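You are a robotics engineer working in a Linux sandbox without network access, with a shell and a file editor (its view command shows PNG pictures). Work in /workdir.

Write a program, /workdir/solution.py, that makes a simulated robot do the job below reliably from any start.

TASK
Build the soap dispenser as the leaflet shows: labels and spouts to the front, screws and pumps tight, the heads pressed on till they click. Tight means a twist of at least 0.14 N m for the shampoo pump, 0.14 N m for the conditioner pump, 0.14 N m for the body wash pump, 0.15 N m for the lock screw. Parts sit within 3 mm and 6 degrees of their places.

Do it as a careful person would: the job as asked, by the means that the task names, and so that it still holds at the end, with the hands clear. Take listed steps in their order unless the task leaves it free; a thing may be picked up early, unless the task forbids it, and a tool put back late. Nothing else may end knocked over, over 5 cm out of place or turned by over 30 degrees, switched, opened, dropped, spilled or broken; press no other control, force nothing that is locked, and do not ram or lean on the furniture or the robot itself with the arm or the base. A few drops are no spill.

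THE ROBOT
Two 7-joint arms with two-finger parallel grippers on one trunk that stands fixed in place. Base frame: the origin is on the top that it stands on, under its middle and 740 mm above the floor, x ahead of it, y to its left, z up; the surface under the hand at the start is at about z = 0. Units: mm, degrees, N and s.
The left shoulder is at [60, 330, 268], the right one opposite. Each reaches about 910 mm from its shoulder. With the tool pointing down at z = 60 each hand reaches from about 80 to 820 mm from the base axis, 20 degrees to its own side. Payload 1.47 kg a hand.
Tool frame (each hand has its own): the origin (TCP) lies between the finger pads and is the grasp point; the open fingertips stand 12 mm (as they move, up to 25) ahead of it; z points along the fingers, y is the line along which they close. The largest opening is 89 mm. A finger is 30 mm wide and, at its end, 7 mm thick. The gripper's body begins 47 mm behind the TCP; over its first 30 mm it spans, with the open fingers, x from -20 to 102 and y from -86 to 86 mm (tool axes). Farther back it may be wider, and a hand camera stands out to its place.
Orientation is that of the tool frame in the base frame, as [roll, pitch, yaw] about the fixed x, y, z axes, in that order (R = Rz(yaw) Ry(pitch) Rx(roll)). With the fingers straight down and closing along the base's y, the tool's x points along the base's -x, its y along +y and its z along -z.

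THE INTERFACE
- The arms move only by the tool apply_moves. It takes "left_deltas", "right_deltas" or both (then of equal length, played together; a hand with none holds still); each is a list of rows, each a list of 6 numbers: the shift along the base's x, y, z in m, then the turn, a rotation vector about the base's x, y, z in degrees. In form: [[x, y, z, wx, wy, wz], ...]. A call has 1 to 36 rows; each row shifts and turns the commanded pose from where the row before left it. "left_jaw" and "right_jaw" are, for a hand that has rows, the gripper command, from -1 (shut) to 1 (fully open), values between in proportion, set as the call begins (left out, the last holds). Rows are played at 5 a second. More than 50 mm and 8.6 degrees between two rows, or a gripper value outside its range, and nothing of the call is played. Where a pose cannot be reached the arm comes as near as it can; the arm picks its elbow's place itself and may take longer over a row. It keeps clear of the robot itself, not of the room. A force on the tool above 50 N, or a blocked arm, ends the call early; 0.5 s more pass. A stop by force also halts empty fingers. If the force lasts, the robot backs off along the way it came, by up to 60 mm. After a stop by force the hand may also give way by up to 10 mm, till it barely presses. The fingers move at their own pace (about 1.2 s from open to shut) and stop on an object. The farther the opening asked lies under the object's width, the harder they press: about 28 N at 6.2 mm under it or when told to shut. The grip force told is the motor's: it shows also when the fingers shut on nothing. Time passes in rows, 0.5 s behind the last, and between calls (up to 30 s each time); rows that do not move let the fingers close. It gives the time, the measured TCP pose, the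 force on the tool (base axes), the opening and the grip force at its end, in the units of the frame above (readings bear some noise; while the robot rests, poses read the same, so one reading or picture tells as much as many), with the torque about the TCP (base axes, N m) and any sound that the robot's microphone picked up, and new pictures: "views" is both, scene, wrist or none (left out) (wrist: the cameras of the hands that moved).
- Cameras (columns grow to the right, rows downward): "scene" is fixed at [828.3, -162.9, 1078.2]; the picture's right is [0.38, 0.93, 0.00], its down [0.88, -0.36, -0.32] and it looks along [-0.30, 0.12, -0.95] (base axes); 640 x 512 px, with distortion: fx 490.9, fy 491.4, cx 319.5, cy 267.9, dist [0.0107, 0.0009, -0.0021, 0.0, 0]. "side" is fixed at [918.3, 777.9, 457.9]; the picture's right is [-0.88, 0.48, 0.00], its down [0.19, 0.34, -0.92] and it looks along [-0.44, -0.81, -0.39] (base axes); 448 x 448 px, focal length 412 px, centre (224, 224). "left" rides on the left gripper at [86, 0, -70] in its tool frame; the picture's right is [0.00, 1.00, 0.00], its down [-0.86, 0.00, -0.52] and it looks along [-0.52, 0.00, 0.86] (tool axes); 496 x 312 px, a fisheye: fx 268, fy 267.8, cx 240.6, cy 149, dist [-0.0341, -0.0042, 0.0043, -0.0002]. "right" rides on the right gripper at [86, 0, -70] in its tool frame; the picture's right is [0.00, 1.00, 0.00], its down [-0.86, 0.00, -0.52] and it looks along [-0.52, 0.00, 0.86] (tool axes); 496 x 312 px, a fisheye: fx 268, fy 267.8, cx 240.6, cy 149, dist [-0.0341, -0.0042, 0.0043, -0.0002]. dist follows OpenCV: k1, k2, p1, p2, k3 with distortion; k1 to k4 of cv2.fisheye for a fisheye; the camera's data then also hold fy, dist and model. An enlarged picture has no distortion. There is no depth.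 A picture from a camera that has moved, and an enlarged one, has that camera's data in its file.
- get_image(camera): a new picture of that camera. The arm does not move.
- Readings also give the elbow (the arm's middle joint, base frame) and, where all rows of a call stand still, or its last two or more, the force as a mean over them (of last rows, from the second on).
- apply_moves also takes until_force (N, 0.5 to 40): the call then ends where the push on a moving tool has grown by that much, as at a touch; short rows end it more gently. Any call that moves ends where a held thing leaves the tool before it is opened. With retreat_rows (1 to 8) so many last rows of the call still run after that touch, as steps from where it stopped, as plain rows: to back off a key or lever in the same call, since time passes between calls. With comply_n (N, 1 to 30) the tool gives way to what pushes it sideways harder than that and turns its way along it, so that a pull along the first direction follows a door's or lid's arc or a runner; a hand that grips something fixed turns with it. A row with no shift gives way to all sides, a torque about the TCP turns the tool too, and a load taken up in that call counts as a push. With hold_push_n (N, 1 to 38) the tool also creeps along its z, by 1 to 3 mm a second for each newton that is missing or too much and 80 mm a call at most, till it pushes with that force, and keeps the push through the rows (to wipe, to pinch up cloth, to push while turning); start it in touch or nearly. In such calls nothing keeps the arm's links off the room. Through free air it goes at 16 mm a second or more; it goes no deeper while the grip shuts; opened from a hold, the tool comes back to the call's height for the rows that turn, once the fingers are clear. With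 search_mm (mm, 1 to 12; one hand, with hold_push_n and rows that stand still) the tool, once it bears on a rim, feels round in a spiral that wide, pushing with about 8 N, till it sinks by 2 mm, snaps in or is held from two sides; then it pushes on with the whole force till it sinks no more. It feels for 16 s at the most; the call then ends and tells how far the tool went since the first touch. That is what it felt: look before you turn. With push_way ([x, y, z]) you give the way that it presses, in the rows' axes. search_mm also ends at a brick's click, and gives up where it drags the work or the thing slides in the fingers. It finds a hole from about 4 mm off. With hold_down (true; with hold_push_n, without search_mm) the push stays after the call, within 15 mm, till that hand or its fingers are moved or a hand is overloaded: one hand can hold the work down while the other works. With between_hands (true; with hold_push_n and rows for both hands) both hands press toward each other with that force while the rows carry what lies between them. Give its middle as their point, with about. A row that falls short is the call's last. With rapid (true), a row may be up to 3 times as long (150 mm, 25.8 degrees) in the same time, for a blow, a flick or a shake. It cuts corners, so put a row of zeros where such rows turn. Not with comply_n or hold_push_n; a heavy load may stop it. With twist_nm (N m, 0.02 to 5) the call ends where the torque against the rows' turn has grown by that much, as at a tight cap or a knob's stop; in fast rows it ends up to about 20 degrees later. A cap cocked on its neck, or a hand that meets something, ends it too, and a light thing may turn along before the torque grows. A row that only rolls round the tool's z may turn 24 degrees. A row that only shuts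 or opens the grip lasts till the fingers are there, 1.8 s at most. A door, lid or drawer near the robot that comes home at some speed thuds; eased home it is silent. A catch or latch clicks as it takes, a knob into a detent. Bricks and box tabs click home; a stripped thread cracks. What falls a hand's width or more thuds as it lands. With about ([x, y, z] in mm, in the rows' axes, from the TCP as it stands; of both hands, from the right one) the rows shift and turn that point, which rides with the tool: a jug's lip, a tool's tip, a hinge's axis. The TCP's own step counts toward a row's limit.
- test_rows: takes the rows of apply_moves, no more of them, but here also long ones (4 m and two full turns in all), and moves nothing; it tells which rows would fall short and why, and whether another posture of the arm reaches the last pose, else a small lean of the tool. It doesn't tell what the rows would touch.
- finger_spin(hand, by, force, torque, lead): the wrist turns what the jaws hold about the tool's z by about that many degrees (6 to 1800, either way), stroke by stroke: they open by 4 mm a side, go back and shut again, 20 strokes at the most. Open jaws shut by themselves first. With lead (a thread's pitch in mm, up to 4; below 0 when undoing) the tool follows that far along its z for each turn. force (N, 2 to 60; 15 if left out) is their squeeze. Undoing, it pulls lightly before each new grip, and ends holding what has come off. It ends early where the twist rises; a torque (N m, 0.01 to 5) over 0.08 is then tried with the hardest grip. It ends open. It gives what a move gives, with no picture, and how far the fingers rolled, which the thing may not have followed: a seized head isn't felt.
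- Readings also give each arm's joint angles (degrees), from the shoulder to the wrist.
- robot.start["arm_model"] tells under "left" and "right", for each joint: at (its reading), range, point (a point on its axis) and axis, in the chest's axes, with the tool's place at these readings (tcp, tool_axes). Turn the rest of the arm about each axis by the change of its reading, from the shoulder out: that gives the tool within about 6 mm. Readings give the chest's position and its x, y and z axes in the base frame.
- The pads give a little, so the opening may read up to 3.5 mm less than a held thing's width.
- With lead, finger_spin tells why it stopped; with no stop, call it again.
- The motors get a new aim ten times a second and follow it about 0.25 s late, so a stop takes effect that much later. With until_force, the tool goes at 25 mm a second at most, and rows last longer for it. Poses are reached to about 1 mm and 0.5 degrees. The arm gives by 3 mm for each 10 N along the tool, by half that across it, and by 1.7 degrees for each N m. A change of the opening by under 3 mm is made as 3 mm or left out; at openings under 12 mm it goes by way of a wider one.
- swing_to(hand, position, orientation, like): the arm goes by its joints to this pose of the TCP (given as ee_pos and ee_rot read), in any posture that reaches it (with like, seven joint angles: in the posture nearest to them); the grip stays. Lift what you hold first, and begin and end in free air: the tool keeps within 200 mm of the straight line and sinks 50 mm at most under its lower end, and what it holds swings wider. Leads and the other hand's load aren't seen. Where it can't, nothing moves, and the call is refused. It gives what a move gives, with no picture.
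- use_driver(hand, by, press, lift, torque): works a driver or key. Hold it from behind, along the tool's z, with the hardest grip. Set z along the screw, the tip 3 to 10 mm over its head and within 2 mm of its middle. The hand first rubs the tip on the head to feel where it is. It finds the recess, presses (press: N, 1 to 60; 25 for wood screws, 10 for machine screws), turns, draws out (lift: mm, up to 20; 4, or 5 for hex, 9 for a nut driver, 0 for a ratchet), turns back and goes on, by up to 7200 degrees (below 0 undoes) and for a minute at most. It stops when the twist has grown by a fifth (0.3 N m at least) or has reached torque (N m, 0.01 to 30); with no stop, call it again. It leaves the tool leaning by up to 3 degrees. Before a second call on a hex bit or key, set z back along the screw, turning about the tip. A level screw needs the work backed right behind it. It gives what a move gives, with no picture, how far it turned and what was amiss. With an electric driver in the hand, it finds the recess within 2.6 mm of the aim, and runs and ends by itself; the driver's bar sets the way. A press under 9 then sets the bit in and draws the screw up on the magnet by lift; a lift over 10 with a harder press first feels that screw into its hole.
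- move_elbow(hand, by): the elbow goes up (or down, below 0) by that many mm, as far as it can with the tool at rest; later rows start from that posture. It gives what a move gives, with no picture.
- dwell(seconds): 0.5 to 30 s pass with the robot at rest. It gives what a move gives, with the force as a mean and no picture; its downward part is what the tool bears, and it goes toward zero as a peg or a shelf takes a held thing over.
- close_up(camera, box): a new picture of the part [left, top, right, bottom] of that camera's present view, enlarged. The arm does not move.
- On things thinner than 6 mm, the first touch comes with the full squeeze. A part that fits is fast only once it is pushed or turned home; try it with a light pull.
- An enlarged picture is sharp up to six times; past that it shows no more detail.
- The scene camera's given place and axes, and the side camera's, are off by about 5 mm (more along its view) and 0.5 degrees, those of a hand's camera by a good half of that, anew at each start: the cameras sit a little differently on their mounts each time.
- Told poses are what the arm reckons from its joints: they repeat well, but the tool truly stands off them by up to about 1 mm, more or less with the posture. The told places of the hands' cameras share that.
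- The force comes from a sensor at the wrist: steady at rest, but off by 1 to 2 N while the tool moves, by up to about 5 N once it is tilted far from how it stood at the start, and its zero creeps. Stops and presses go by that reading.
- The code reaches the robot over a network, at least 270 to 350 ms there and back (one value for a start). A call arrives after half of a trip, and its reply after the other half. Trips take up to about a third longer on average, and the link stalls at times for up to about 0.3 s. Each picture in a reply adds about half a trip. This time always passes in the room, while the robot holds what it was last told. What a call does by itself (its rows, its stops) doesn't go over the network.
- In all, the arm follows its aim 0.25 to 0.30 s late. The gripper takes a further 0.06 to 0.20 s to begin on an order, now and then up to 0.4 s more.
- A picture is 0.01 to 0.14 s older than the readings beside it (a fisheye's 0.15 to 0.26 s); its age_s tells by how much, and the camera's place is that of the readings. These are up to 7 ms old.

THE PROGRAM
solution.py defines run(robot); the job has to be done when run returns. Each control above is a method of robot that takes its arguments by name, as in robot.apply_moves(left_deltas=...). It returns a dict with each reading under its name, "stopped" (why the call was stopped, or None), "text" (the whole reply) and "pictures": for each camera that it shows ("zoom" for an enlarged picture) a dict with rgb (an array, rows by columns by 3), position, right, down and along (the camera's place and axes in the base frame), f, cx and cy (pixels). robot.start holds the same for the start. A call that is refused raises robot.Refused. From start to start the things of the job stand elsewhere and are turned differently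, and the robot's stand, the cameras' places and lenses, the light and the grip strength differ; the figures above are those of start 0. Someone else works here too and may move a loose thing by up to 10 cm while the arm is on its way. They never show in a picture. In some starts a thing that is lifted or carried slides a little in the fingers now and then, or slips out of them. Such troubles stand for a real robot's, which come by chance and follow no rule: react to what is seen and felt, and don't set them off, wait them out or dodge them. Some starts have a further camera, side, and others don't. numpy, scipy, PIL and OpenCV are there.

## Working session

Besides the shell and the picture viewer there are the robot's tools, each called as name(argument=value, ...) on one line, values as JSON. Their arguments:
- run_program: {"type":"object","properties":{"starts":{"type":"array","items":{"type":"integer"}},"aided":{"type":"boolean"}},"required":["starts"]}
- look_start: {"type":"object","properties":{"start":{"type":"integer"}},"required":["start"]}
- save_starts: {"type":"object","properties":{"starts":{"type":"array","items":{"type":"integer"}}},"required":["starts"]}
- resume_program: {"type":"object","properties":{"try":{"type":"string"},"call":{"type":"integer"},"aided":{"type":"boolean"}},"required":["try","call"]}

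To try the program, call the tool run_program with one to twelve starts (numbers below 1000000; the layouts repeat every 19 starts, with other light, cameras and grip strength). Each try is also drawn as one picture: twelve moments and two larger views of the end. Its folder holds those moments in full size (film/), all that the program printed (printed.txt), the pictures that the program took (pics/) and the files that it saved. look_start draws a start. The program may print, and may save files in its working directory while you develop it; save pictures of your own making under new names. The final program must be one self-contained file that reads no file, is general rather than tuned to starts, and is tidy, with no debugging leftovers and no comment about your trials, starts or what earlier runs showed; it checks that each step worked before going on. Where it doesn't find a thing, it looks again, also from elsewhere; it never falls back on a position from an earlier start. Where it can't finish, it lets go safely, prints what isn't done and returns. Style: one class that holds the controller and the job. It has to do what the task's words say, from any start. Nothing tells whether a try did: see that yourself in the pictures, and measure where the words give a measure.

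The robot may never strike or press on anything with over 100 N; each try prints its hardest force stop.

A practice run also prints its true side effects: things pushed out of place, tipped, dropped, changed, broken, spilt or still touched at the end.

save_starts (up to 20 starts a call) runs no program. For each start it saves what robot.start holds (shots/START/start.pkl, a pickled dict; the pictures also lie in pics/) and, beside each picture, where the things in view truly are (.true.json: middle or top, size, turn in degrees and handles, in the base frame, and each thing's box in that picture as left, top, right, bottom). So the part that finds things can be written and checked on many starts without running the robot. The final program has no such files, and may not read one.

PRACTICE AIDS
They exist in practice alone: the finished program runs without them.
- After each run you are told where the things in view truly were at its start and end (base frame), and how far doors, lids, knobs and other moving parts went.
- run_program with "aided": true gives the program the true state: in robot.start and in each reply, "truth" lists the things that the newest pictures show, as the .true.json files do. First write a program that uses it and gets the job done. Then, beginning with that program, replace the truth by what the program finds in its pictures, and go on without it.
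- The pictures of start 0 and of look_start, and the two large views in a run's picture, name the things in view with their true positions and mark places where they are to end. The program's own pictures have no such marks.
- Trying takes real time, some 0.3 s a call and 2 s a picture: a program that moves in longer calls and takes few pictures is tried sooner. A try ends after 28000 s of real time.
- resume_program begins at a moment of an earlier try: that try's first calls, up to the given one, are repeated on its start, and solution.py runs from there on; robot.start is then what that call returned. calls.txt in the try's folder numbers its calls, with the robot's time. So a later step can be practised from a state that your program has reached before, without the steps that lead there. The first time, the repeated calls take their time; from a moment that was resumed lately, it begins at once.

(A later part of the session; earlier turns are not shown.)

run_program(starts=[228,230,233,234,235,236,237,238,242,243,244,246], aided=true)

```text
start 228: the program ran to its end; ended at 641 s after 178 calls; force stops 0; side effects: none; picture: runs/024_start228/film.png
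truly, at the start (base frame, mm): dispenser stand middle [496.0, 10.0, 58.0], turned 102.0 degrees; shampoo flask middle [408.0, -251.0, 67.0], turned 83.0 degrees; body wash flask middle [397.0, -335.0, 67.0], turned 83.0 degrees; conditioner flask middle [386.0, -419.0, 67.0], turned 83.0 degrees; drip grid middle [553.0, 265.0, 16.0], turned 93.0 degrees; bottle yoke middle [491.0, -347.0, 17.0], turned 83.0 degrees; drip pan middle [566.0, -357.0, 11.0], turned 83.0 degrees; shampoo pump middle [392.0, 298.0, 81.0], turned 93.0 degrees; body wash pump middle [395.0, 242.0, 81.0], turned 93.0 degrees; conditioner pump middle [390.0, 354.0, 81.0], turned 93.0 degrees; shampoo pump head middle [474.0, 366.0, 13.0], turned -175.0 degrees; conditioner pump head middle [488.0, 217.0, 13.0], turned 93.0 degrees; lock screw middle [603.0, 349.0, 16.0], turned 93.0 degrees; body wash pump head middle [486.0, 277.0, 13.0], turned 93.0 degrees; lock screw middle [605.0, 305.0, 16.0], turned 93.0 degrees; pump tray middle [497.0, 302.0, 58.0], turned 93.0 degrees
truly, at the end (base frame, mm): dispenser stand middle [496.0, 10.0, 58.0], turned 102.0 degrees; shampoo flask middle [490.0, -55.0, 73.0], turned 103.0 degrees; body wash flask middle [464.0, 66.0, 73.0], turned 103.0 degrees; conditioner flask middle [477.0, 6.0, 73.0], turned 103.0 degrees; drip grid middle [553.0, 265.0, 16.0], turned 93.0 degrees; bottle yoke middle [477.0, 5.0, 118.0], turned 102.0 degrees; drip pan middle [566.0, -357.0, 11.0], turned 83.0 degrees; shampoo pump middle [392.0, 298.0, 81.0], turned 93.0 degrees; body wash pump middle [395.0, 242.0, 81.0], turned 93.0 degrees; conditioner pump middle [390.0, 354.0, 81.0], turned 93.0 degrees; shampoo pump head middle [474.0, 366.0, 13.0], turned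 -175.0 degrees; conditioner pump head middle [488.0, 217.0, 13.0], turned 93.0 degrees; lock screw middle [603.0, 349.0, 16.0], turned 93.0 degrees; body wash pump head middle [486.0, 277.0, 13.0], turned 93.0 degrees; lock screw middle [605.0, 305.0, 16.0], turned 93.0 degrees; guest towel middle [256.0, 535.0, 24.0], its own corners [[373.0, 495.0, 7.0], [357.0, 599.0, 7.0], [149.0, 599.0, 25.0], [131.0, 475.0, 49.0]], 26% lying open
The dispenser is built.
The dispenser is built.
the yoke: the fingers did not close on the yoke
the yoke: the yoke is not where it should be
the yoke: the yoke is not where it should be
the yoke: the yoke is not where it should be
time up

start 230: the program ran to its end; ended at 644 s after 219 calls; force stops 0; side effects: none; picture: runs/024_start230/film.png
truly, at the start (base frame, mm): dispenser stand middle [488.0, -3.0, 58.0], turned 22.0 degrees; shampoo flask middle [399.0, -240.0, 67.0], turned 92.0 degrees; body wash flask middle [403.0, -325.0, 67.0], turned 92.0 degrees; conditioner flask middle [407.0, -410.0, 67.0], turned 92.0 degrees; drip grid middle [537.0, 270.0, 16.0], turned 91.0 degrees; bottle yoke middle [498.0, -321.0, 17.0], turned 92.0 degrees; drip pan middle [573.0, -318.0, 11.0], turned 92.0 degrees; shampoo pump middle [378.0, 306.0, 81.0], turned 91.0 degrees; body wash pump middle [379.0, 250.0, 81.0], turned 91.0 degrees; conditioner pump middle [376.0, 362.0, 81.0], turned 91.0 degrees; shampoo pump head middle [469.0, 343.0, 13.0], turned 91.0 degrees; conditioner pump head middle [472.0, 223.0, 13.0], turned 91.0 degrees; lock screw middle [590.0, 353.0, 16.0], turned 91.0 degrees; body wash pump head middle [471.0, 283.0, 13.0], turned 91.0 degrees; lock screw middle [607.0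, 307.0, 8.0], turned -35.0 degrees; soap dispenser leaflet middle [206.0, -5.0, 133.0], turned 84.0 degrees
truly, at the end (base frame, mm): dispenser stand middle [488.0, -3.0, 58.0], turned 22.0 degrees; shampoo flask middle [423.0, -7.0, 73.0], turned 22.0 degrees; body wash flask middle [515.0, 100.0, 34.0], turned 35.0 degrees; conditioner flask middle [480.0, 15.0, 73.0], turned 22.0 degrees; drip grid middle [500.0, -37.0, 26.0], turned -158.0 degrees; bottle yoke middle [501.0, -42.0, 27.0], turned -167.0 degrees; drip pan middle [500.0, -36.0, 17.0], turned -158.0 degrees; shampoo pump middle [378.0, 306.0, 81.0], turned 91.0 degrees; body wash pump middle [379.0, 250.0, 81.0], turned 91.0 degrees; conditioner pump middle [376.0, 362.0, 81.0], turned 91.0 degrees; shampoo pump head middle [469.0, 343.0, 13.0], turned 91.0 degrees; conditioner pump head middle [472.0, 223.0, 13.0], turned 91.0 degrees; lock screw middle [590.0, 353.0, 16.0], turned 91.0 degrees; body wash pump head middle [471.0, 283.0, 13.0], turned 91.0 degrees; lock screw middle [607.0, 307.0, 8.0], turned -35.0 degrees; guest towel middle [256.0, 535.0, 24.0], its own corners [[373.0, 495.0, 7.0], [357.0, 599.0, 7.0], [149.0, 599.0, 25.0], [131.0, 475.0, 49.0]], 26% lying open
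The dispenser is built.
the yoke: dropped on purpose
the yoke: there is no way to free the yoke
the yoke: there is no way to free the yoke
the yoke: there is no way to free the yoke
the yoke: there is no way to free the yoke
the yoke: there is no way to free the yoke
time up

start 233: the program ran to its end; ended at 642 s after 180 calls; force stops 0; side effects: none; picture: runs/024_start233/film.png
truly, at the start (base frame, mm): dispenser stand middle [478.0, -14.0, 58.0], turned -83.0 degrees; shampoo flask middle [405.0, -233.0, 67.0], turned 83.0 degrees; body wash flask middle [394.0, -318.0, 67.0], turned 83.0 degrees; conditioner flask middle [383.0, -402.0, 67.0], turned 83.0 degrees; drip grid middle [542.0, 254.0, 16.0], turned 86.0 degrees; bottle yoke middle [489.0, -330.0, 17.0], turned 83.0 degrees; drip pan middle [563.0, -340.0, 11.0], turned 83.0 degrees; shampoo pump middle [387.0, 306.0, 81.0], turned 86.0 degrees; body wash pump middle [382.0, 250.0, 81.0], turned 86.0 degrees; conditioner pump middle [391.0, 362.0, 81.0], turned 86.0 degrees; shampoo pump head middle [482.0, 334.0, 13.0], turned 86.0 degrees; conditioner pump head middle [472.0, 214.0, 13.0], turned 86.0 degrees; lock screw middle [602.0, 331.0, 16.0], turned 86.0 degrees; body wash pump head middle [477.0, 274.0, 13.0], turned 86.0 degrees; lock screw middle [599.0, 287.0, 16.0], turned 86.0 degrees; soap dispenser leaflet middle [203.0, -17.0, 133.0], turned 91.0 degrees
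truly, at the end (base frame, mm): dispenser stand middle [478.0, -14.0, 58.0], turned -83.0 degrees; shampoo flask middle [491.0, 49.0, 73.0], turned -84.0 degrees; body wash flask middle [505.0, -74.0, 73.0], turned -83.0 degrees; conditioner flask middle [498.0, -11.0, 73.0], turned -83.0 degrees; drip grid middle [542.0, 254.0, 16.0], turned 86.0 degrees; bottle yoke middle [498.0, -11.0, 118.0], turned 97.0 degrees; drip pan middle [563.0, -340.0, 11.0], turned 83.0 degrees; shampoo pump middle [387.0, 306.0, 81.0], turned 86.0 degrees; body wash pump middle [382.0, 250.0, 81.0], turned 86.0 degrees; conditioner pump middle [391.0, 362.0, 81.0], turned 86.0 degrees; shampoo pump head middle [482.0, 334.0, 13.0], turned 86.0 degrees; conditioner pump head middle [472.0, 214.0, 13.0], turned 86.0 degrees; lock screw middle [602.0, 331.0, 16.0], turned 86.0 degrees; body wash pump head middle [477.0, 274.0, 13.0], turned 86.0 degrees; lock screw middle [599.0, 287.0, 16.0], turned 86.0 degrees; soap dispenser leaflet middle [203.0, -17.0, 133.0], turned 91.0 degrees
The dispenser is built.
the yoke: the yoke slipped out of the fingers
The dispenser is built.
the yoke: the fingers did not close on the yoke
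the yoke: the yoke is not where it should be
the yoke: the yoke is not where it should be
the yoke: there is no way to free the yoke
time up

start 234: the program ran to its end; ended at 555 s after 166 calls; force stops 0; side effects: none; picture: runs/024_start234/film.png
truly, at the start (base frame, mm): dispenser stand middle [537.0, -1.0, 58.0], turned 110.0 degrees; shampoo flask middle [449.0, -242.0, 67.0], turned 85.0 degrees; body wash flask middle [442.0, -327.0, 67.0], turned 85.0 degrees; conditioner flask middle [435.0, -412.0, 67.0], turned 85.0 degrees; drip grid middle [581.0, 256.0, 16.0], turned 87.0 degrees; bottle yoke middle [537.0, -335.0, 17.0], turned 85.0 degrees; drip pan middle [611.0, -341.0, 11.0], turned 85.0 degrees; shampoo pump middle [425.0, 305.0, 81.0], turned 87.0 degrees; body wash pump middle [422.0, 249.0, 81.0], turned 87.0 degrees; conditioner pump middle [428.0, 361.0, 81.0], turned 87.0 degrees; shampoo pump head middle [519.0, 335.0, 13.0], turned 87.0 degrees; conditioner pump head middle [512.0, 215.0, 13.0], turned 87.0 degrees; lock screw middle [640.0, 335.0, 16.0], turned 87.0 degrees; body wash pump head middle [505.0, 273.0, 13.0], turned -123.0 degrees; lock screw middle [653.0, 295.0, 16.0], turned 61.0 degrees; soap dispenser leaflet middle [256.0, -18.0, 133.0], turned 90.0 degrees
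truly, at the end (base frame, mm): dispenser stand middle [537.0, -1.0, 58.0], turned 110.0 degrees; shampoo flask middle [540.0, -66.0, 73.0], turned 111.0 degrees; body wash flask middle [497.0, 51.0, 73.0], turned 111.0 degrees; conditioner flask middle [519.0, -8.0, 73.0], turned 111.0 degrees; drip grid middle [581.0, 256.0, 16.0], turned 87.0 degrees; bottle yoke middle [519.0, -8.0, 118.0], turned 110.0 degrees; drip pan middle [611.0, -341.0, 11.0], turned 85.0 degrees; shampoo pump middle [425.0, 305.0, 81.0], turned 87.0 degrees; body wash pump middle [422.0, 249.0, 81.0], turned 87.0 degrees; conditioner pump middle [428.0, 361.0, 81.0], turned 87.0 degrees; shampoo pump head middle [519.0, 335.0, 13.0], turned 87.0 degrees; conditioner pump head middle [512.0, 215.0, 13.0], turned 87.0 degrees; lock screw middle [640.0, 335.0, 16.0], turned 87.0 degrees; body wash pump head middle [505.0, 273.0, 13.0], turned -123.0 degrees; lock screw middle [653.0, 295.0, 16.0], turned 61.0 degrees; soap dispenser leaflet middle [256.0, -18.0, 133.0], turned 90.0 degrees
The dispenser is built.
The dispenser is built.
the yoke: the yoke slipped out of the fingers
The dispenser is built.

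start 235: the program ran to its end; ended at 642 s after 173 calls; force stops 0; side effects: none; picture: runs/024_start235/film.png
truly, at the start (base frame, mm): dispenser stand middle [503.0, -38.0, 58.0], turned -155.0 degrees; shampoo flask middle [394.0, -235.0, 67.0], turned 95.0 degrees; body wash flask middle [401.0, -320.0, 67.0], turned 95.0 degrees; conditioner flask middle [408.0, -405.0, 67.0], turned 95.0 degrees; drip grid middle [548.0, 261.0, 16.0], turned 86.0 degrees; bottle yoke middle [496.0, -312.0, 17.0], turned 95.0 degrees; drip pan middle [570.0, -306.0, 11.0], turned 95.0 degrees; shampoo pump middle [392.0, 312.0, 81.0], turned 86.0 degrees; body wash pump middle [388.0, 256.0, 81.0], turned 86.0 degrees; conditioner pump middle [396.0, 368.0, 81.0], turned 86.0 degrees; shampoo pump head middle [486.0, 340.0, 13.0], turned 86.0 degrees; conditioner pump head middle [478.0, 221.0, 13.0], turned 86.0 degrees; lock screw middle [607.0, 339.0, 16.0], turned 86.0 degrees; body wash pump head middle [490.0, 284.0, 13.0], turned 139.0 degrees; lock screw middle [604.0, 295.0, 16.0], turned 86.0 degrees; soap dispenser leaflet middle [209.0, -29.0, 133.0], turned 91.0 degrees
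truly, at the end (base frame, mm): dispenser stand middle [503.0, -38.0, 58.0], turned -155.0 degrees; shampoo flask middle [568.0, -30.0, 73.0], turned -155.0 degrees; body wash flask middle [456.0, -82.0, 73.0], turned -156.0 degrees; conditioner flask middle [511.0, -55.0, 73.0], turned -155.0 degrees; drip grid middle [548.0, 261.0, 16.0], turned 86.0 degrees; bottle yoke middle [512.0, -55.0, 118.0], turned -155.0 degrees; drip pan middle [570.0, -306.0, 11.0], turned 95.0 degrees; shampoo pump middle [392.0, 312.0, 81.0], turned 86.0 degrees; body wash pump middle [388.0, 256.0, 81.0], turned 86.0 degrees; conditioner pump middle [396.0, 368.0, 81.0], turned 86.0 degrees; shampoo pump head middle [486.0, 340.0, 13.0], turned 86.0 degrees; conditioner pump head middle [478.0, 221.0, 13.0], turned 86.0 degrees; lock screw middle [607.0, 339.0, 16.0], turned 86.0 degrees; body wash pump head middle [490.0, 284.0, 13.0], turned 139.0 degrees; lock screw middle [604.0, 295.0, 16.0], turned 86.0 degrees; guest towel middle [256.0, 535.0, 24.0], its own corners [[373.0, 495.0, 7.0], [357.0, 599.0, 7.0], [149.0, 599.0, 25.0], [131.0, 475.0, 49.0]], 26% lying open
The dispenser is built.
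The dispenser is built.
the yoke: the fingers did not close on the yoke
the yoke: there is no way to free the yoke
the yoke: the yoke is not where it should be
the yoke: the yoke is not where it should be
time up

start 236: the program ran to its end; ended at 656 s after 170 calls; force stops 0; side effects: none; picture: runs/024_start236/film.png
truly, at the start (base frame, mm): dispenser stand middle [484.0, 55.0, 58.0], turned 145.0 degrees; shampoo flask middle [383.0, -190.0, 67.0], turned 89.0 degrees; body wash flask middle [381.0, -275.0, 67.0], turned 89.0 degrees; conditioner flask middle [379.0, -360.0, 67.0], turned 89.0 degrees; drip grid middle [541.0, 313.0, 16.0], turned 90.0 degrees; bottle yoke middle [476.0, -277.0, 17.0], turned 89.0 degrees; drip pan middle [551.0, -279.0, 11.0], turned 89.0 degrees; shampoo pump middle [382.0, 354.0, 81.0], turned 90.0 degrees; body wash pump middle [382.0, 298.0, 81.0], turned 90.0 degrees; conditioner pump middle [382.0, 410.0, 81.0], turned 90.0 degrees; shampoo pump head middle [475.0, 388.0, 13.0], turned 90.0 degrees; conditioner pump head middle [474.0, 268.0, 13.0], turned 90.0 degrees; lock screw middle [595.0, 395.0, 16.0], turned 90.0 degrees; body wash pump head middle [474.0, 328.0, 13.0], turned 90.0 degrees; lock screw middle [578.0, 351.0, 8.0], turned 45.0 degrees; bottle tray middle [461.0, -277.0, 7.0], turned 89.0 degrees
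truly, at the end (base frame, mm): dispenser stand middle [484.0, 55.0, 58.0], turned 145.0 degrees; shampoo flask middle [523.0, 3.0, 73.0], turned 145.0 degrees; body wash flask middle [422.0, 75.0, 73.0], turned 144.0 degrees; conditioner flask middle [473.0, 39.0, 73.0], turned 145.0 degrees; drip grid middle [541.0, 313.0, 16.0], turned 90.0 degrees; bottle yoke middle [473.0, 39.0, 118.0], turned -35.0 degrees; drip pan middle [551.0, -279.0, 11.0], turned 89.0 degrees; shampoo pump middle [382.0, 354.0, 81.0], turned 90.0 degrees; body wash pump middle [382.0, 298.0, 81.0], turned 90.0 degrees; conditioner pump middle [382.0, 410.0, 81.0], turned 90.0 degrees; shampoo pump head middle [475.0, 388.0, 13.0], turned 90.0 degrees; conditioner pump head middle [474.0, 268.0, 13.0], turned 90.0 degrees; lock screw middle [595.0, 395.0, 16.0], turned 90.0 degrees; body wash pump head middle [474.0, 328.0, 13.0], turned 90.0 degrees; lock screw middle [578.0, 351.0, 8.0], turned 45.0 degrees; guest towel middle [256.0, 585.0, 24.0], its own corners [[373.0, 545.0, 7.0], [357.0, 649.0, 7.0], [149.0, 649.0, 25.0], [131.0, 525.0, 49.0]], 26% lying open
The dispenser is built.
The dispenser is built.
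the yoke: the fingers did not close on the yoke
the yoke: the yoke is not where it should be
the yoke: the yoke is not where it should be
the yoke: the yoke is not where it should be
time up

start 237: the program ran to its end; ended at 645 s after 179 calls; force stops 0; side effects: none; picture: runs/024_start237/film.png
truly, at the start (base frame, mm): dispenser stand middle [561.0, 32.0, 58.0], turned 153.0 degrees; shampoo flask middle [453.0, -185.0, 67.0], turned 92.0 degrees; body wash flask middle [456.0, -269.0, 67.0], turned 92.0 degrees; conditioner flask middle [459.0, -354.0, 67.0], turned 92.0 degrees; drip grid middle [598.0, 315.0, 16.0], turned 93.0 degrees; bottle yoke middle [551.0, -266.0, 17.0], turned 92.0 degrees; drip pan middle [626.0, -264.0, 11.0], turned 92.0 degrees; shampoo pump middle [437.0, 347.0, 81.0], turned 93.0 degrees; body wash pump middle [439.0, 291.0, 81.0], turned 93.0 degrees; conditioner pump middle [434.0, 403.0, 81.0], turned 93.0 degrees; shampoo pump head middle [528.0, 387.0, 13.0], turned 93.0 degrees; conditioner pump head middle [533.0, 267.0, 13.0], turned 93.0 degrees; lock screw middle [648.0, 399.0, 16.0], turned 93.0 degrees; body wash pump head middle [531.0, 320.0, 13.0], turned 151.0 degrees; lock screw middle [650.0, 355.0, 16.0], turned 93.0 degrees; soap dispenser leaflet middle [263.0, 83.0, 133.0], turned 86.0 degrees
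truly, at the end (base frame, mm): dispenser stand middle [561.0, 32.0, 58.0], turned 153.0 degrees; shampoo flask middle [607.0, -16.0, 73.0], turned 153.0 degrees; body wash flask middle [496.0, 41.0, 73.0], turned 153.0 degrees; conditioner flask middle [551.0, 13.0, 73.0], turned 153.0 degrees; drip grid middle [598.0, 315.0, 16.0], turned 93.0 degrees; bottle yoke middle [550.0, 11.0, 118.0], turned -27.0 degrees; drip pan middle [626.0, -264.0, 11.0], turned 92.0 degrees; shampoo pump middle [437.0, 347.0, 81.0], turned 93.0 degrees; body wash pump middle [439.0, 291.0, 81.0], turned 93.0 degrees; conditioner pump middle [434.0, 403.0, 81.0], turned 93.0 degrees; shampoo pump head middle [528.0, 387.0, 13.0], turned 93.0 degrees; conditioner pump head middle [533.0, 267.0, 13.0], turned 93.0 degrees; lock screw middle [648.0, 399.0, 16.0], turned 93.0 degrees; body wash pump head middle [531.0, 320.0, 13.0], turned 151.0 degrees; lock screw middle [650.0, 355.0, 16.0], turned 93.0 degrees; pump tray middle [542.0, 352.0, 58.0], turned 93.0 degrees
The dispenser is built.
the yoke: the yoke slipped out of the fingers
The dispenser is built.
the yoke: the fingers did not close on the yoke
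the yoke: there is no way to free the yoke
the yoke: there is no way to free the yoke
the yoke: there is no way to free the yoke
time up

start 238: the program ran to its end; ended at 648 s after 171 calls; force stops 0; side effects: none; picture: runs/024_start238/film.png
truly, at the start (base frame, mm): dispenser stand middle [557.0, -82.0, 58.0], turned -82.0 degrees; shampoo flask middle [449.0, -331.0, 67.0], turned 93.0 degrees; body wash flask middle [452.0, -416.0, 67.0], turned 93.0 degrees; conditioner flask middle [456.0, -501.0, 67.0], turned 93.0 degrees; drip grid middle [578.0, 171.0, 16.0], turned 91.0 degrees; bottle yoke middle [547.0, -411.0, 17.0], turned 93.0 degrees; drip pan middle [622.0, -408.0, 11.0], turned 93.0 degrees; shampoo pump middle [419.0, 209.0, 81.0], turned 91.0 degrees; body wash pump middle [419.0, 153.0, 81.0], turned 91.0 degrees; conditioner pump middle [418.0, 265.0, 81.0], turned 91.0 degrees; shampoo pump head middle [511.0, 245.0, 13.0], turned 91.0 degrees; conditioner pump head middle [512.0, 125.0, 13.0], turned 91.0 degrees; lock screw middle [645.0, 251.0, 16.0], turned -171.0 degrees; body wash pump head middle [511.0, 185.0, 13.0], turned 91.0 degrees; lock screw middle [632.0, 209.0, 16.0], turned 91.0 degrees; soap dispenser leaflet middle [255.0, -68.0, 133.0], turned 91.0 degrees
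truly, at the end (base frame, mm): dispenser stand middle [557.0, -82.0, 58.0], turned -82.0 degrees; shampoo flask middle [569.0, -17.0, 73.0], turned -83.0 degrees; body wash flask middle [585.0, -140.0, 73.0], turned -82.0 degrees; conditioner flask middle [577.0, -79.0, 73.0], turned -83.0 degrees; drip grid middle [578.0, 171.0, 16.0], turned 91.0 degrees; bottle yoke middle [578.0, -79.0, 118.0], turned -83.0 degrees; drip pan middle [622.0, -408.0, 11.0], turned 93.0 degrees; shampoo pump middle [419.0, 209.0, 81.0], turned 91.0 degrees; body wash pump middle [419.0, 153.0, 81.0], turned 91.0 degrees; conditioner pump middle [418.0, 265.0, 81.0], turned 91.0 degrees; shampoo pump head middle [511.0, 245.0, 13.0], turned 91.0 degrees; conditioner pump head middle [512.0, 125.0, 13.0], turned 91.0 degrees; lock screw middle [645.0, 251.0, 16.0], turned -171.0 degrees; body wash pump head middle [511.0, 185.0, 13.0], turned 91.0 degrees; lock screw middle [632.0, 209.0, 16.0], turned 91.0 degrees; guest towel middle [306.0, 435.0, 24.0], its own corners [[423.0, 395.0, 7.0], [407.0, 499.0, 7.0], [199.0, 499.0, 25.0], [181.0, 375.0, 49.0]], 26% lying open
The dispenser is built.
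The dispenser is built.
the yoke: the fingers did not close on the yoke
the yoke: there is no way to free the yoke
the yoke: there is no way to free the yoke
the yoke: there is no way to free the yoke
time up

start 242: the program ran to its end; ended at 652 s after 178 calls; force stops 0; side effects: none; picture: runs/024_start242/film.png
truly, at the start (base frame, mm): dispenser stand middle [423.0, -34.0, 58.0], turned 29.0 degrees; shampoo flask middle [354.0, -274.0, 67.0], turned 87.0 degrees; body wash flask middle [349.0, -358.0, 67.0], turned 87.0 degrees; conditioner flask middle [345.0, -443.0, 67.0], turned 87.0 degrees; drip grid middle [479.0, 225.0, 16.0], turned 90.0 degrees; bottle yoke middle [444.0, -363.0, 17.0], turned 87.0 degrees; drip pan middle [519.0, -367.0, 11.0], turned 87.0 degrees; shampoo pump middle [320.0, 265.0, 81.0], turned 90.0 degrees; body wash pump middle [320.0, 209.0, 81.0], turned 90.0 degrees; conditioner pump middle [320.0, 321.0, 81.0], turned 90.0 degrees; shampoo pump head middle [413.0, 300.0, 13.0], turned 90.0 degrees; conditioner pump head middle [413.0, 180.0, 13.0], turned 90.0 degrees; lock screw middle [516.0, 294.0, 8.0], turned -139.0 degrees; body wash pump head middle [413.0, 240.0, 13.0], turned 90.0 degrees; lock screw middle [533.0, 263.0, 16.0], turned 90.0 degrees; pump tray middle [425.0, 265.0, 58.0], turned 90.0 degrees
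truly, at the end (base frame, mm): dispenser stand middle [423.0, -34.0, 58.0], turned 29.0 degrees; shampoo flask middle [360.0, -46.0, 73.0], turned 29.0 degrees; body wash flask middle [469.0, 14.0, 73.0], turned 29.0 degrees; conditioner flask middle [414.0, -16.0, 73.0], turned 29.0 degrees; drip grid middle [479.0, 225.0, 16.0], turned 90.0 degrees; bottle yoke middle [413.0, -15.0, 118.0], turned -151.0 degrees; drip pan middle [519.0, -367.0, 11.0], turned 87.0 degrees; shampoo pump middle [320.0, 265.0, 81.0], turned 90.0 degrees; body wash pump middle [320.0, 209.0, 81.0], turned 90.0 degrees; conditioner pump middle [320.0, 321.0, 81.0], turned 90.0 degrees; shampoo pump head middle [413.0, 300.0, 13.0], turned 90.0 degrees; conditioner pump head middle [413.0, 180.0, 13.0], turned 90.0 degrees; lock screw middle [516.0, 294.0, 8.0], turned -139.0 degrees; body wash pump head middle [413.0, 240.0, 13.0], turned 90.0 degrees; lock screw middle [533.0, 263.0, 16.0], turned 90.0 degrees; soap dispenser leaflet middle [186.0, -18.0, 133.0], turned 97.0 degrees
The dispenser is built.
The dispenser is built.
the yoke: the fingers did not close on the yoke
the yoke: the yoke is not where it should be
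the yoke: the yoke is not where it should be
the yoke: the yoke is not where it should be
time up

start 243: the program ran to its end; ended at 561 s after 200 calls; force stops 0; side effects: none; picture: runs/024_start243/film.png
truly, at the start (base frame, mm): dispenser stand middle [525.0, -105.0, 58.0], turned 145.0 degrees; shampoo flask middle [443.0, -319.0, 67.0], turned 93.0 degrees; body wash flask middle [447.0, -404.0, 67.0], turned 93.0 degrees; conditioner flask middle [452.0, -488.0, 67.0], turned 93.0 degrees; drip grid middle [604.0, 166.0, 16.0], turned 93.0 degrees; bottle yoke middle [542.0, -399.0, 17.0], turned 93.0 degrees; drip pan middle [617.0, -395.0, 11.0], turned 93.0 degrees; shampoo pump middle [443.0, 199.0, 81.0], turned 93.0 degrees; body wash pump middle [446.0, 143.0, 81.0], turned 93.0 degrees; conditioner pump middle [441.0, 255.0, 81.0], turned 93.0 degrees; shampoo pump head middle [534.0, 238.0, 13.0], turned 93.0 degrees; conditioner pump head middle [540.0, 118.0, 13.0], turned 93.0 degrees; lock screw middle [654.0, 251.0, 16.0], turned 93.0 degrees; body wash pump head middle [526.0, 159.0, 13.0], turned -74.0 degrees; lock screw middle [648.0, 185.0, 8.0], turned -67.0 degrees; soap dispenser leaflet middle [265.0, -85.0, 133.0], turned 91.0 degrees
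truly, at the end (base frame, mm): dispenser stand middle [525.0, -105.0, 58.0], turned 145.0 degrees; shampoo flask middle [564.0, -156.0, 73.0], turned 145.0 degrees; body wash flask middle [462.0, -85.0, 73.0], turned 145.0 degrees; conditioner flask middle [513.0, -121.0, 73.0], turned 145.0 degrees; drip grid middle [545.0, -77.0, 26.0], turned 145.0 degrees; bottle yoke middle [512.0, -121.0, 118.0], turned 145.0 degrees; drip pan middle [545.0, -77.0, 17.0], turned 145.0 degrees; shampoo pump middle [443.0, 199.0, 81.0], turned 93.0 degrees; body wash pump middle [446.0, 143.0, 81.0], turned 93.0 degrees; conditioner pump middle [441.0, 255.0, 81.0], turned 93.0 degrees; shampoo pump head middle [534.0, 238.0, 13.0], turned 93.0 degrees; conditioner pump head middle [540.0, 118.0, 13.0], turned 93.0 degrees; lock screw middle [654.0, 251.0, 16.0], turned 93.0 degrees; body wash pump head middle [526.0, 159.0, 13.0], turned -74.0 degrees; lock screw middle [648.0, 185.0, 8.0], turned -67.0 degrees; soap dispenser leaflet middle [265.0, -85.0, 133.0], turned 91.0 degrees
The dispenser is built.
the yoke: dropped on purpose
the yoke: the yoke slipped out of the fingers
The dispenser is built.

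start 244: the program ran to its end; ended at 647 s after 180 calls; force stops 0; side effects: none; picture: runs/024_start244/film.png
truly, at the start (base frame, mm): dispenser stand middle [536.0, 51.0, 58.0], turned -105.0 degrees; shampoo flask middle [432.0, -193.0, 67.0], turned 93.0 degrees; body wash flask middle [436.0, -278.0, 67.0], turned 93.0 degrees; conditioner flask middle [440.0, -363.0, 67.0], turned 93.0 degrees; drip grid middle [579.0, 325.0, 16.0], turned 90.0 degrees; bottle yoke middle [531.0, -273.0, 17.0], turned 93.0 degrees; drip pan middle [606.0, -270.0, 11.0], turned 93.0 degrees; shampoo pump middle [420.0, 365.0, 81.0], turned 90.0 degrees; body wash pump middle [420.0, 309.0, 81.0], turned 90.0 degrees; conditioner pump middle [420.0, 421.0, 81.0], turned 90.0 degrees; shampoo pump head middle [513.0, 400.0, 13.0], turned 90.0 degrees; conditioner pump head middle [513.0, 280.0, 13.0], turned 90.0 degrees; lock screw middle [633.0, 407.0, 16.0], turned 90.0 degrees; body wash pump head middle [504.0, 340.0, 13.0], turned 165.0 degrees; lock screw middle [633.0, 363.0, 16.0], turned 90.0 degrees; soap dispenser leaflet middle [260.0, 50.0, 133.0], turned 90.0 degrees
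truly, at the end (base frame, mm): dispenser stand middle [536.0, 51.0, 58.0], turned -105.0 degrees; shampoo flask middle [571.0, 105.0, 73.0], turned -106.0 degrees; body wash flask middle [538.0, -15.0, 73.0], turned -105.0 degrees; conditioner flask middle [555.0, 45.0, 73.0], turned -106.0 degrees; drip grid middle [579.0, 325.0, 16.0], turned 90.0 degrees; bottle yoke middle [555.0, 44.0, 118.0], turned 75.0 degrees; drip pan middle [514.0, -246.0, 17.0], turned -87.0 degrees; shampoo pump middle [420.0, 365.0, 81.0], turned 90.0 degrees; body wash pump middle [420.0, 309.0, 81.0], turned 90.0 degrees; conditioner pump middle [420.0, 421.0, 81.0], turned 90.0 degrees; shampoo pump head middle [513.0, 400.0, 13.0], turned 90.0 degrees; conditioner pump head middle [513.0, 280.0, 13.0], turned 90.0 degrees; lock screw middle [633.0, 407.0, 16.0], turned 90.0 degrees; body wash pump head middle [504.0, 340.0, 13.0], turned 165.0 degrees; lock screw middle [633.0, 363.0, 16.0], turned 90.0 degrees; soap dispenser leaflet middle [260.0, 50.0, 133.0], turned 90.0 degrees
The dispenser is built.
The dispenser is built.
the yoke: the fingers did not close on the yoke
the yoke: there is no way to free the yoke
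the yoke: there is no way to free the yoke
time up

start 246: the program ran to its end; ended at 641 s after 175 calls; force stops 0; side effects: none; picture: runs/024_start246/film.png
truly, at the start (base frame, mm): dispenser stand middle [558.0, -124.0, 58.0], turned 32.0 degrees; shampoo flask middle [445.0, -330.0, 67.0], turned 90.0 degrees; body wash flask middle [445.0, -415.0, 67.0], turned 90.0 degrees; conditioner flask middle [445.0, -500.0, 67.0], turned 90.0 degrees; drip grid middle [586.0, 171.0, 16.0], turned 93.0 degrees; bottle yoke middle [540.0, -415.0, 17.0], turned 90.0 degrees; drip pan middle [615.0, -415.0, 11.0], turned 90.0 degrees; shampoo pump middle [425.0, 203.0, 81.0], turned 93.0 degrees; body wash pump middle [428.0, 147.0, 81.0], turned 93.0 degrees; conditioner pump middle [423.0, 259.0, 81.0], turned 93.0 degrees; shampoo pump head middle [516.0, 243.0, 13.0], turned 93.0 degrees; conditioner pump head middle [522.0, 123.0, 13.0], turned 93.0 degrees; lock screw middle [636.0, 256.0, 16.0], turned 93.0 degrees; body wash pump head middle [519.0, 183.0, 13.0], turned 93.0 degrees; lock screw middle [656.0, 214.0, 8.0], turned -143.0 degrees; soap dispenser leaflet middle [254.0, -171.0, 133.0], turned 92.0 degrees
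truly, at the end (base frame, mm): dispenser stand middle [558.0, -124.0, 58.0], turned 32.0 degrees; shampoo flask middle [495.0, -138.0, 73.0], turned 32.0 degrees; body wash flask middle [602.0, -75.0, 73.0], turned 31.0 degrees; conditioner flask middle [548.0, -107.0, 73.0], turned 31.0 degrees; drip grid middle [586.0, 171.0, 16.0], turned 93.0 degrees; bottle yoke middle [548.0, -106.0, 118.0], turned -151.0 degrees; drip pan middle [615.0, -415.0, 11.0], turned 90.0 degrees; shampoo pump middle [425.0, 203.0, 81.0], turned 93.0 degrees; body wash pump middle [428.0, 147.0, 81.0], turned 93.0 degrees; conditioner pump middle [423.0, 259.0, 81.0], turned 93.0 degrees; shampoo pump head middle [516.0, 243.0, 13.0], turned 93.0 degrees; conditioner pump head middle [522.0, 123.0, 13.0], turned 93.0 degrees; lock screw middle [636.0, 256.0, 16.0], turned 93.0 degrees; body wash pump head middle [519.0, 183.0, 13.0], turned 93.0 degrees; lock screw middle [656.0, 214.0, 8.0], turned -143.0 degrees; guest towel middle [306.0, 435.0, 24.0], its own corners [[423.0, 395.0, 7.0], [407.0, 499.0, 7.0], [199.0, 499.0, 25.0], [181.0, 375.0, 49.0]], 26% lying open
The dispenser is built.
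The dispenser is built.
the yoke: the fingers did not close on the yoke
the yoke: the yoke is not where it should be
the yoke: the yoke is not where it should be
the yoke: the yoke is not where it should be
time up
```

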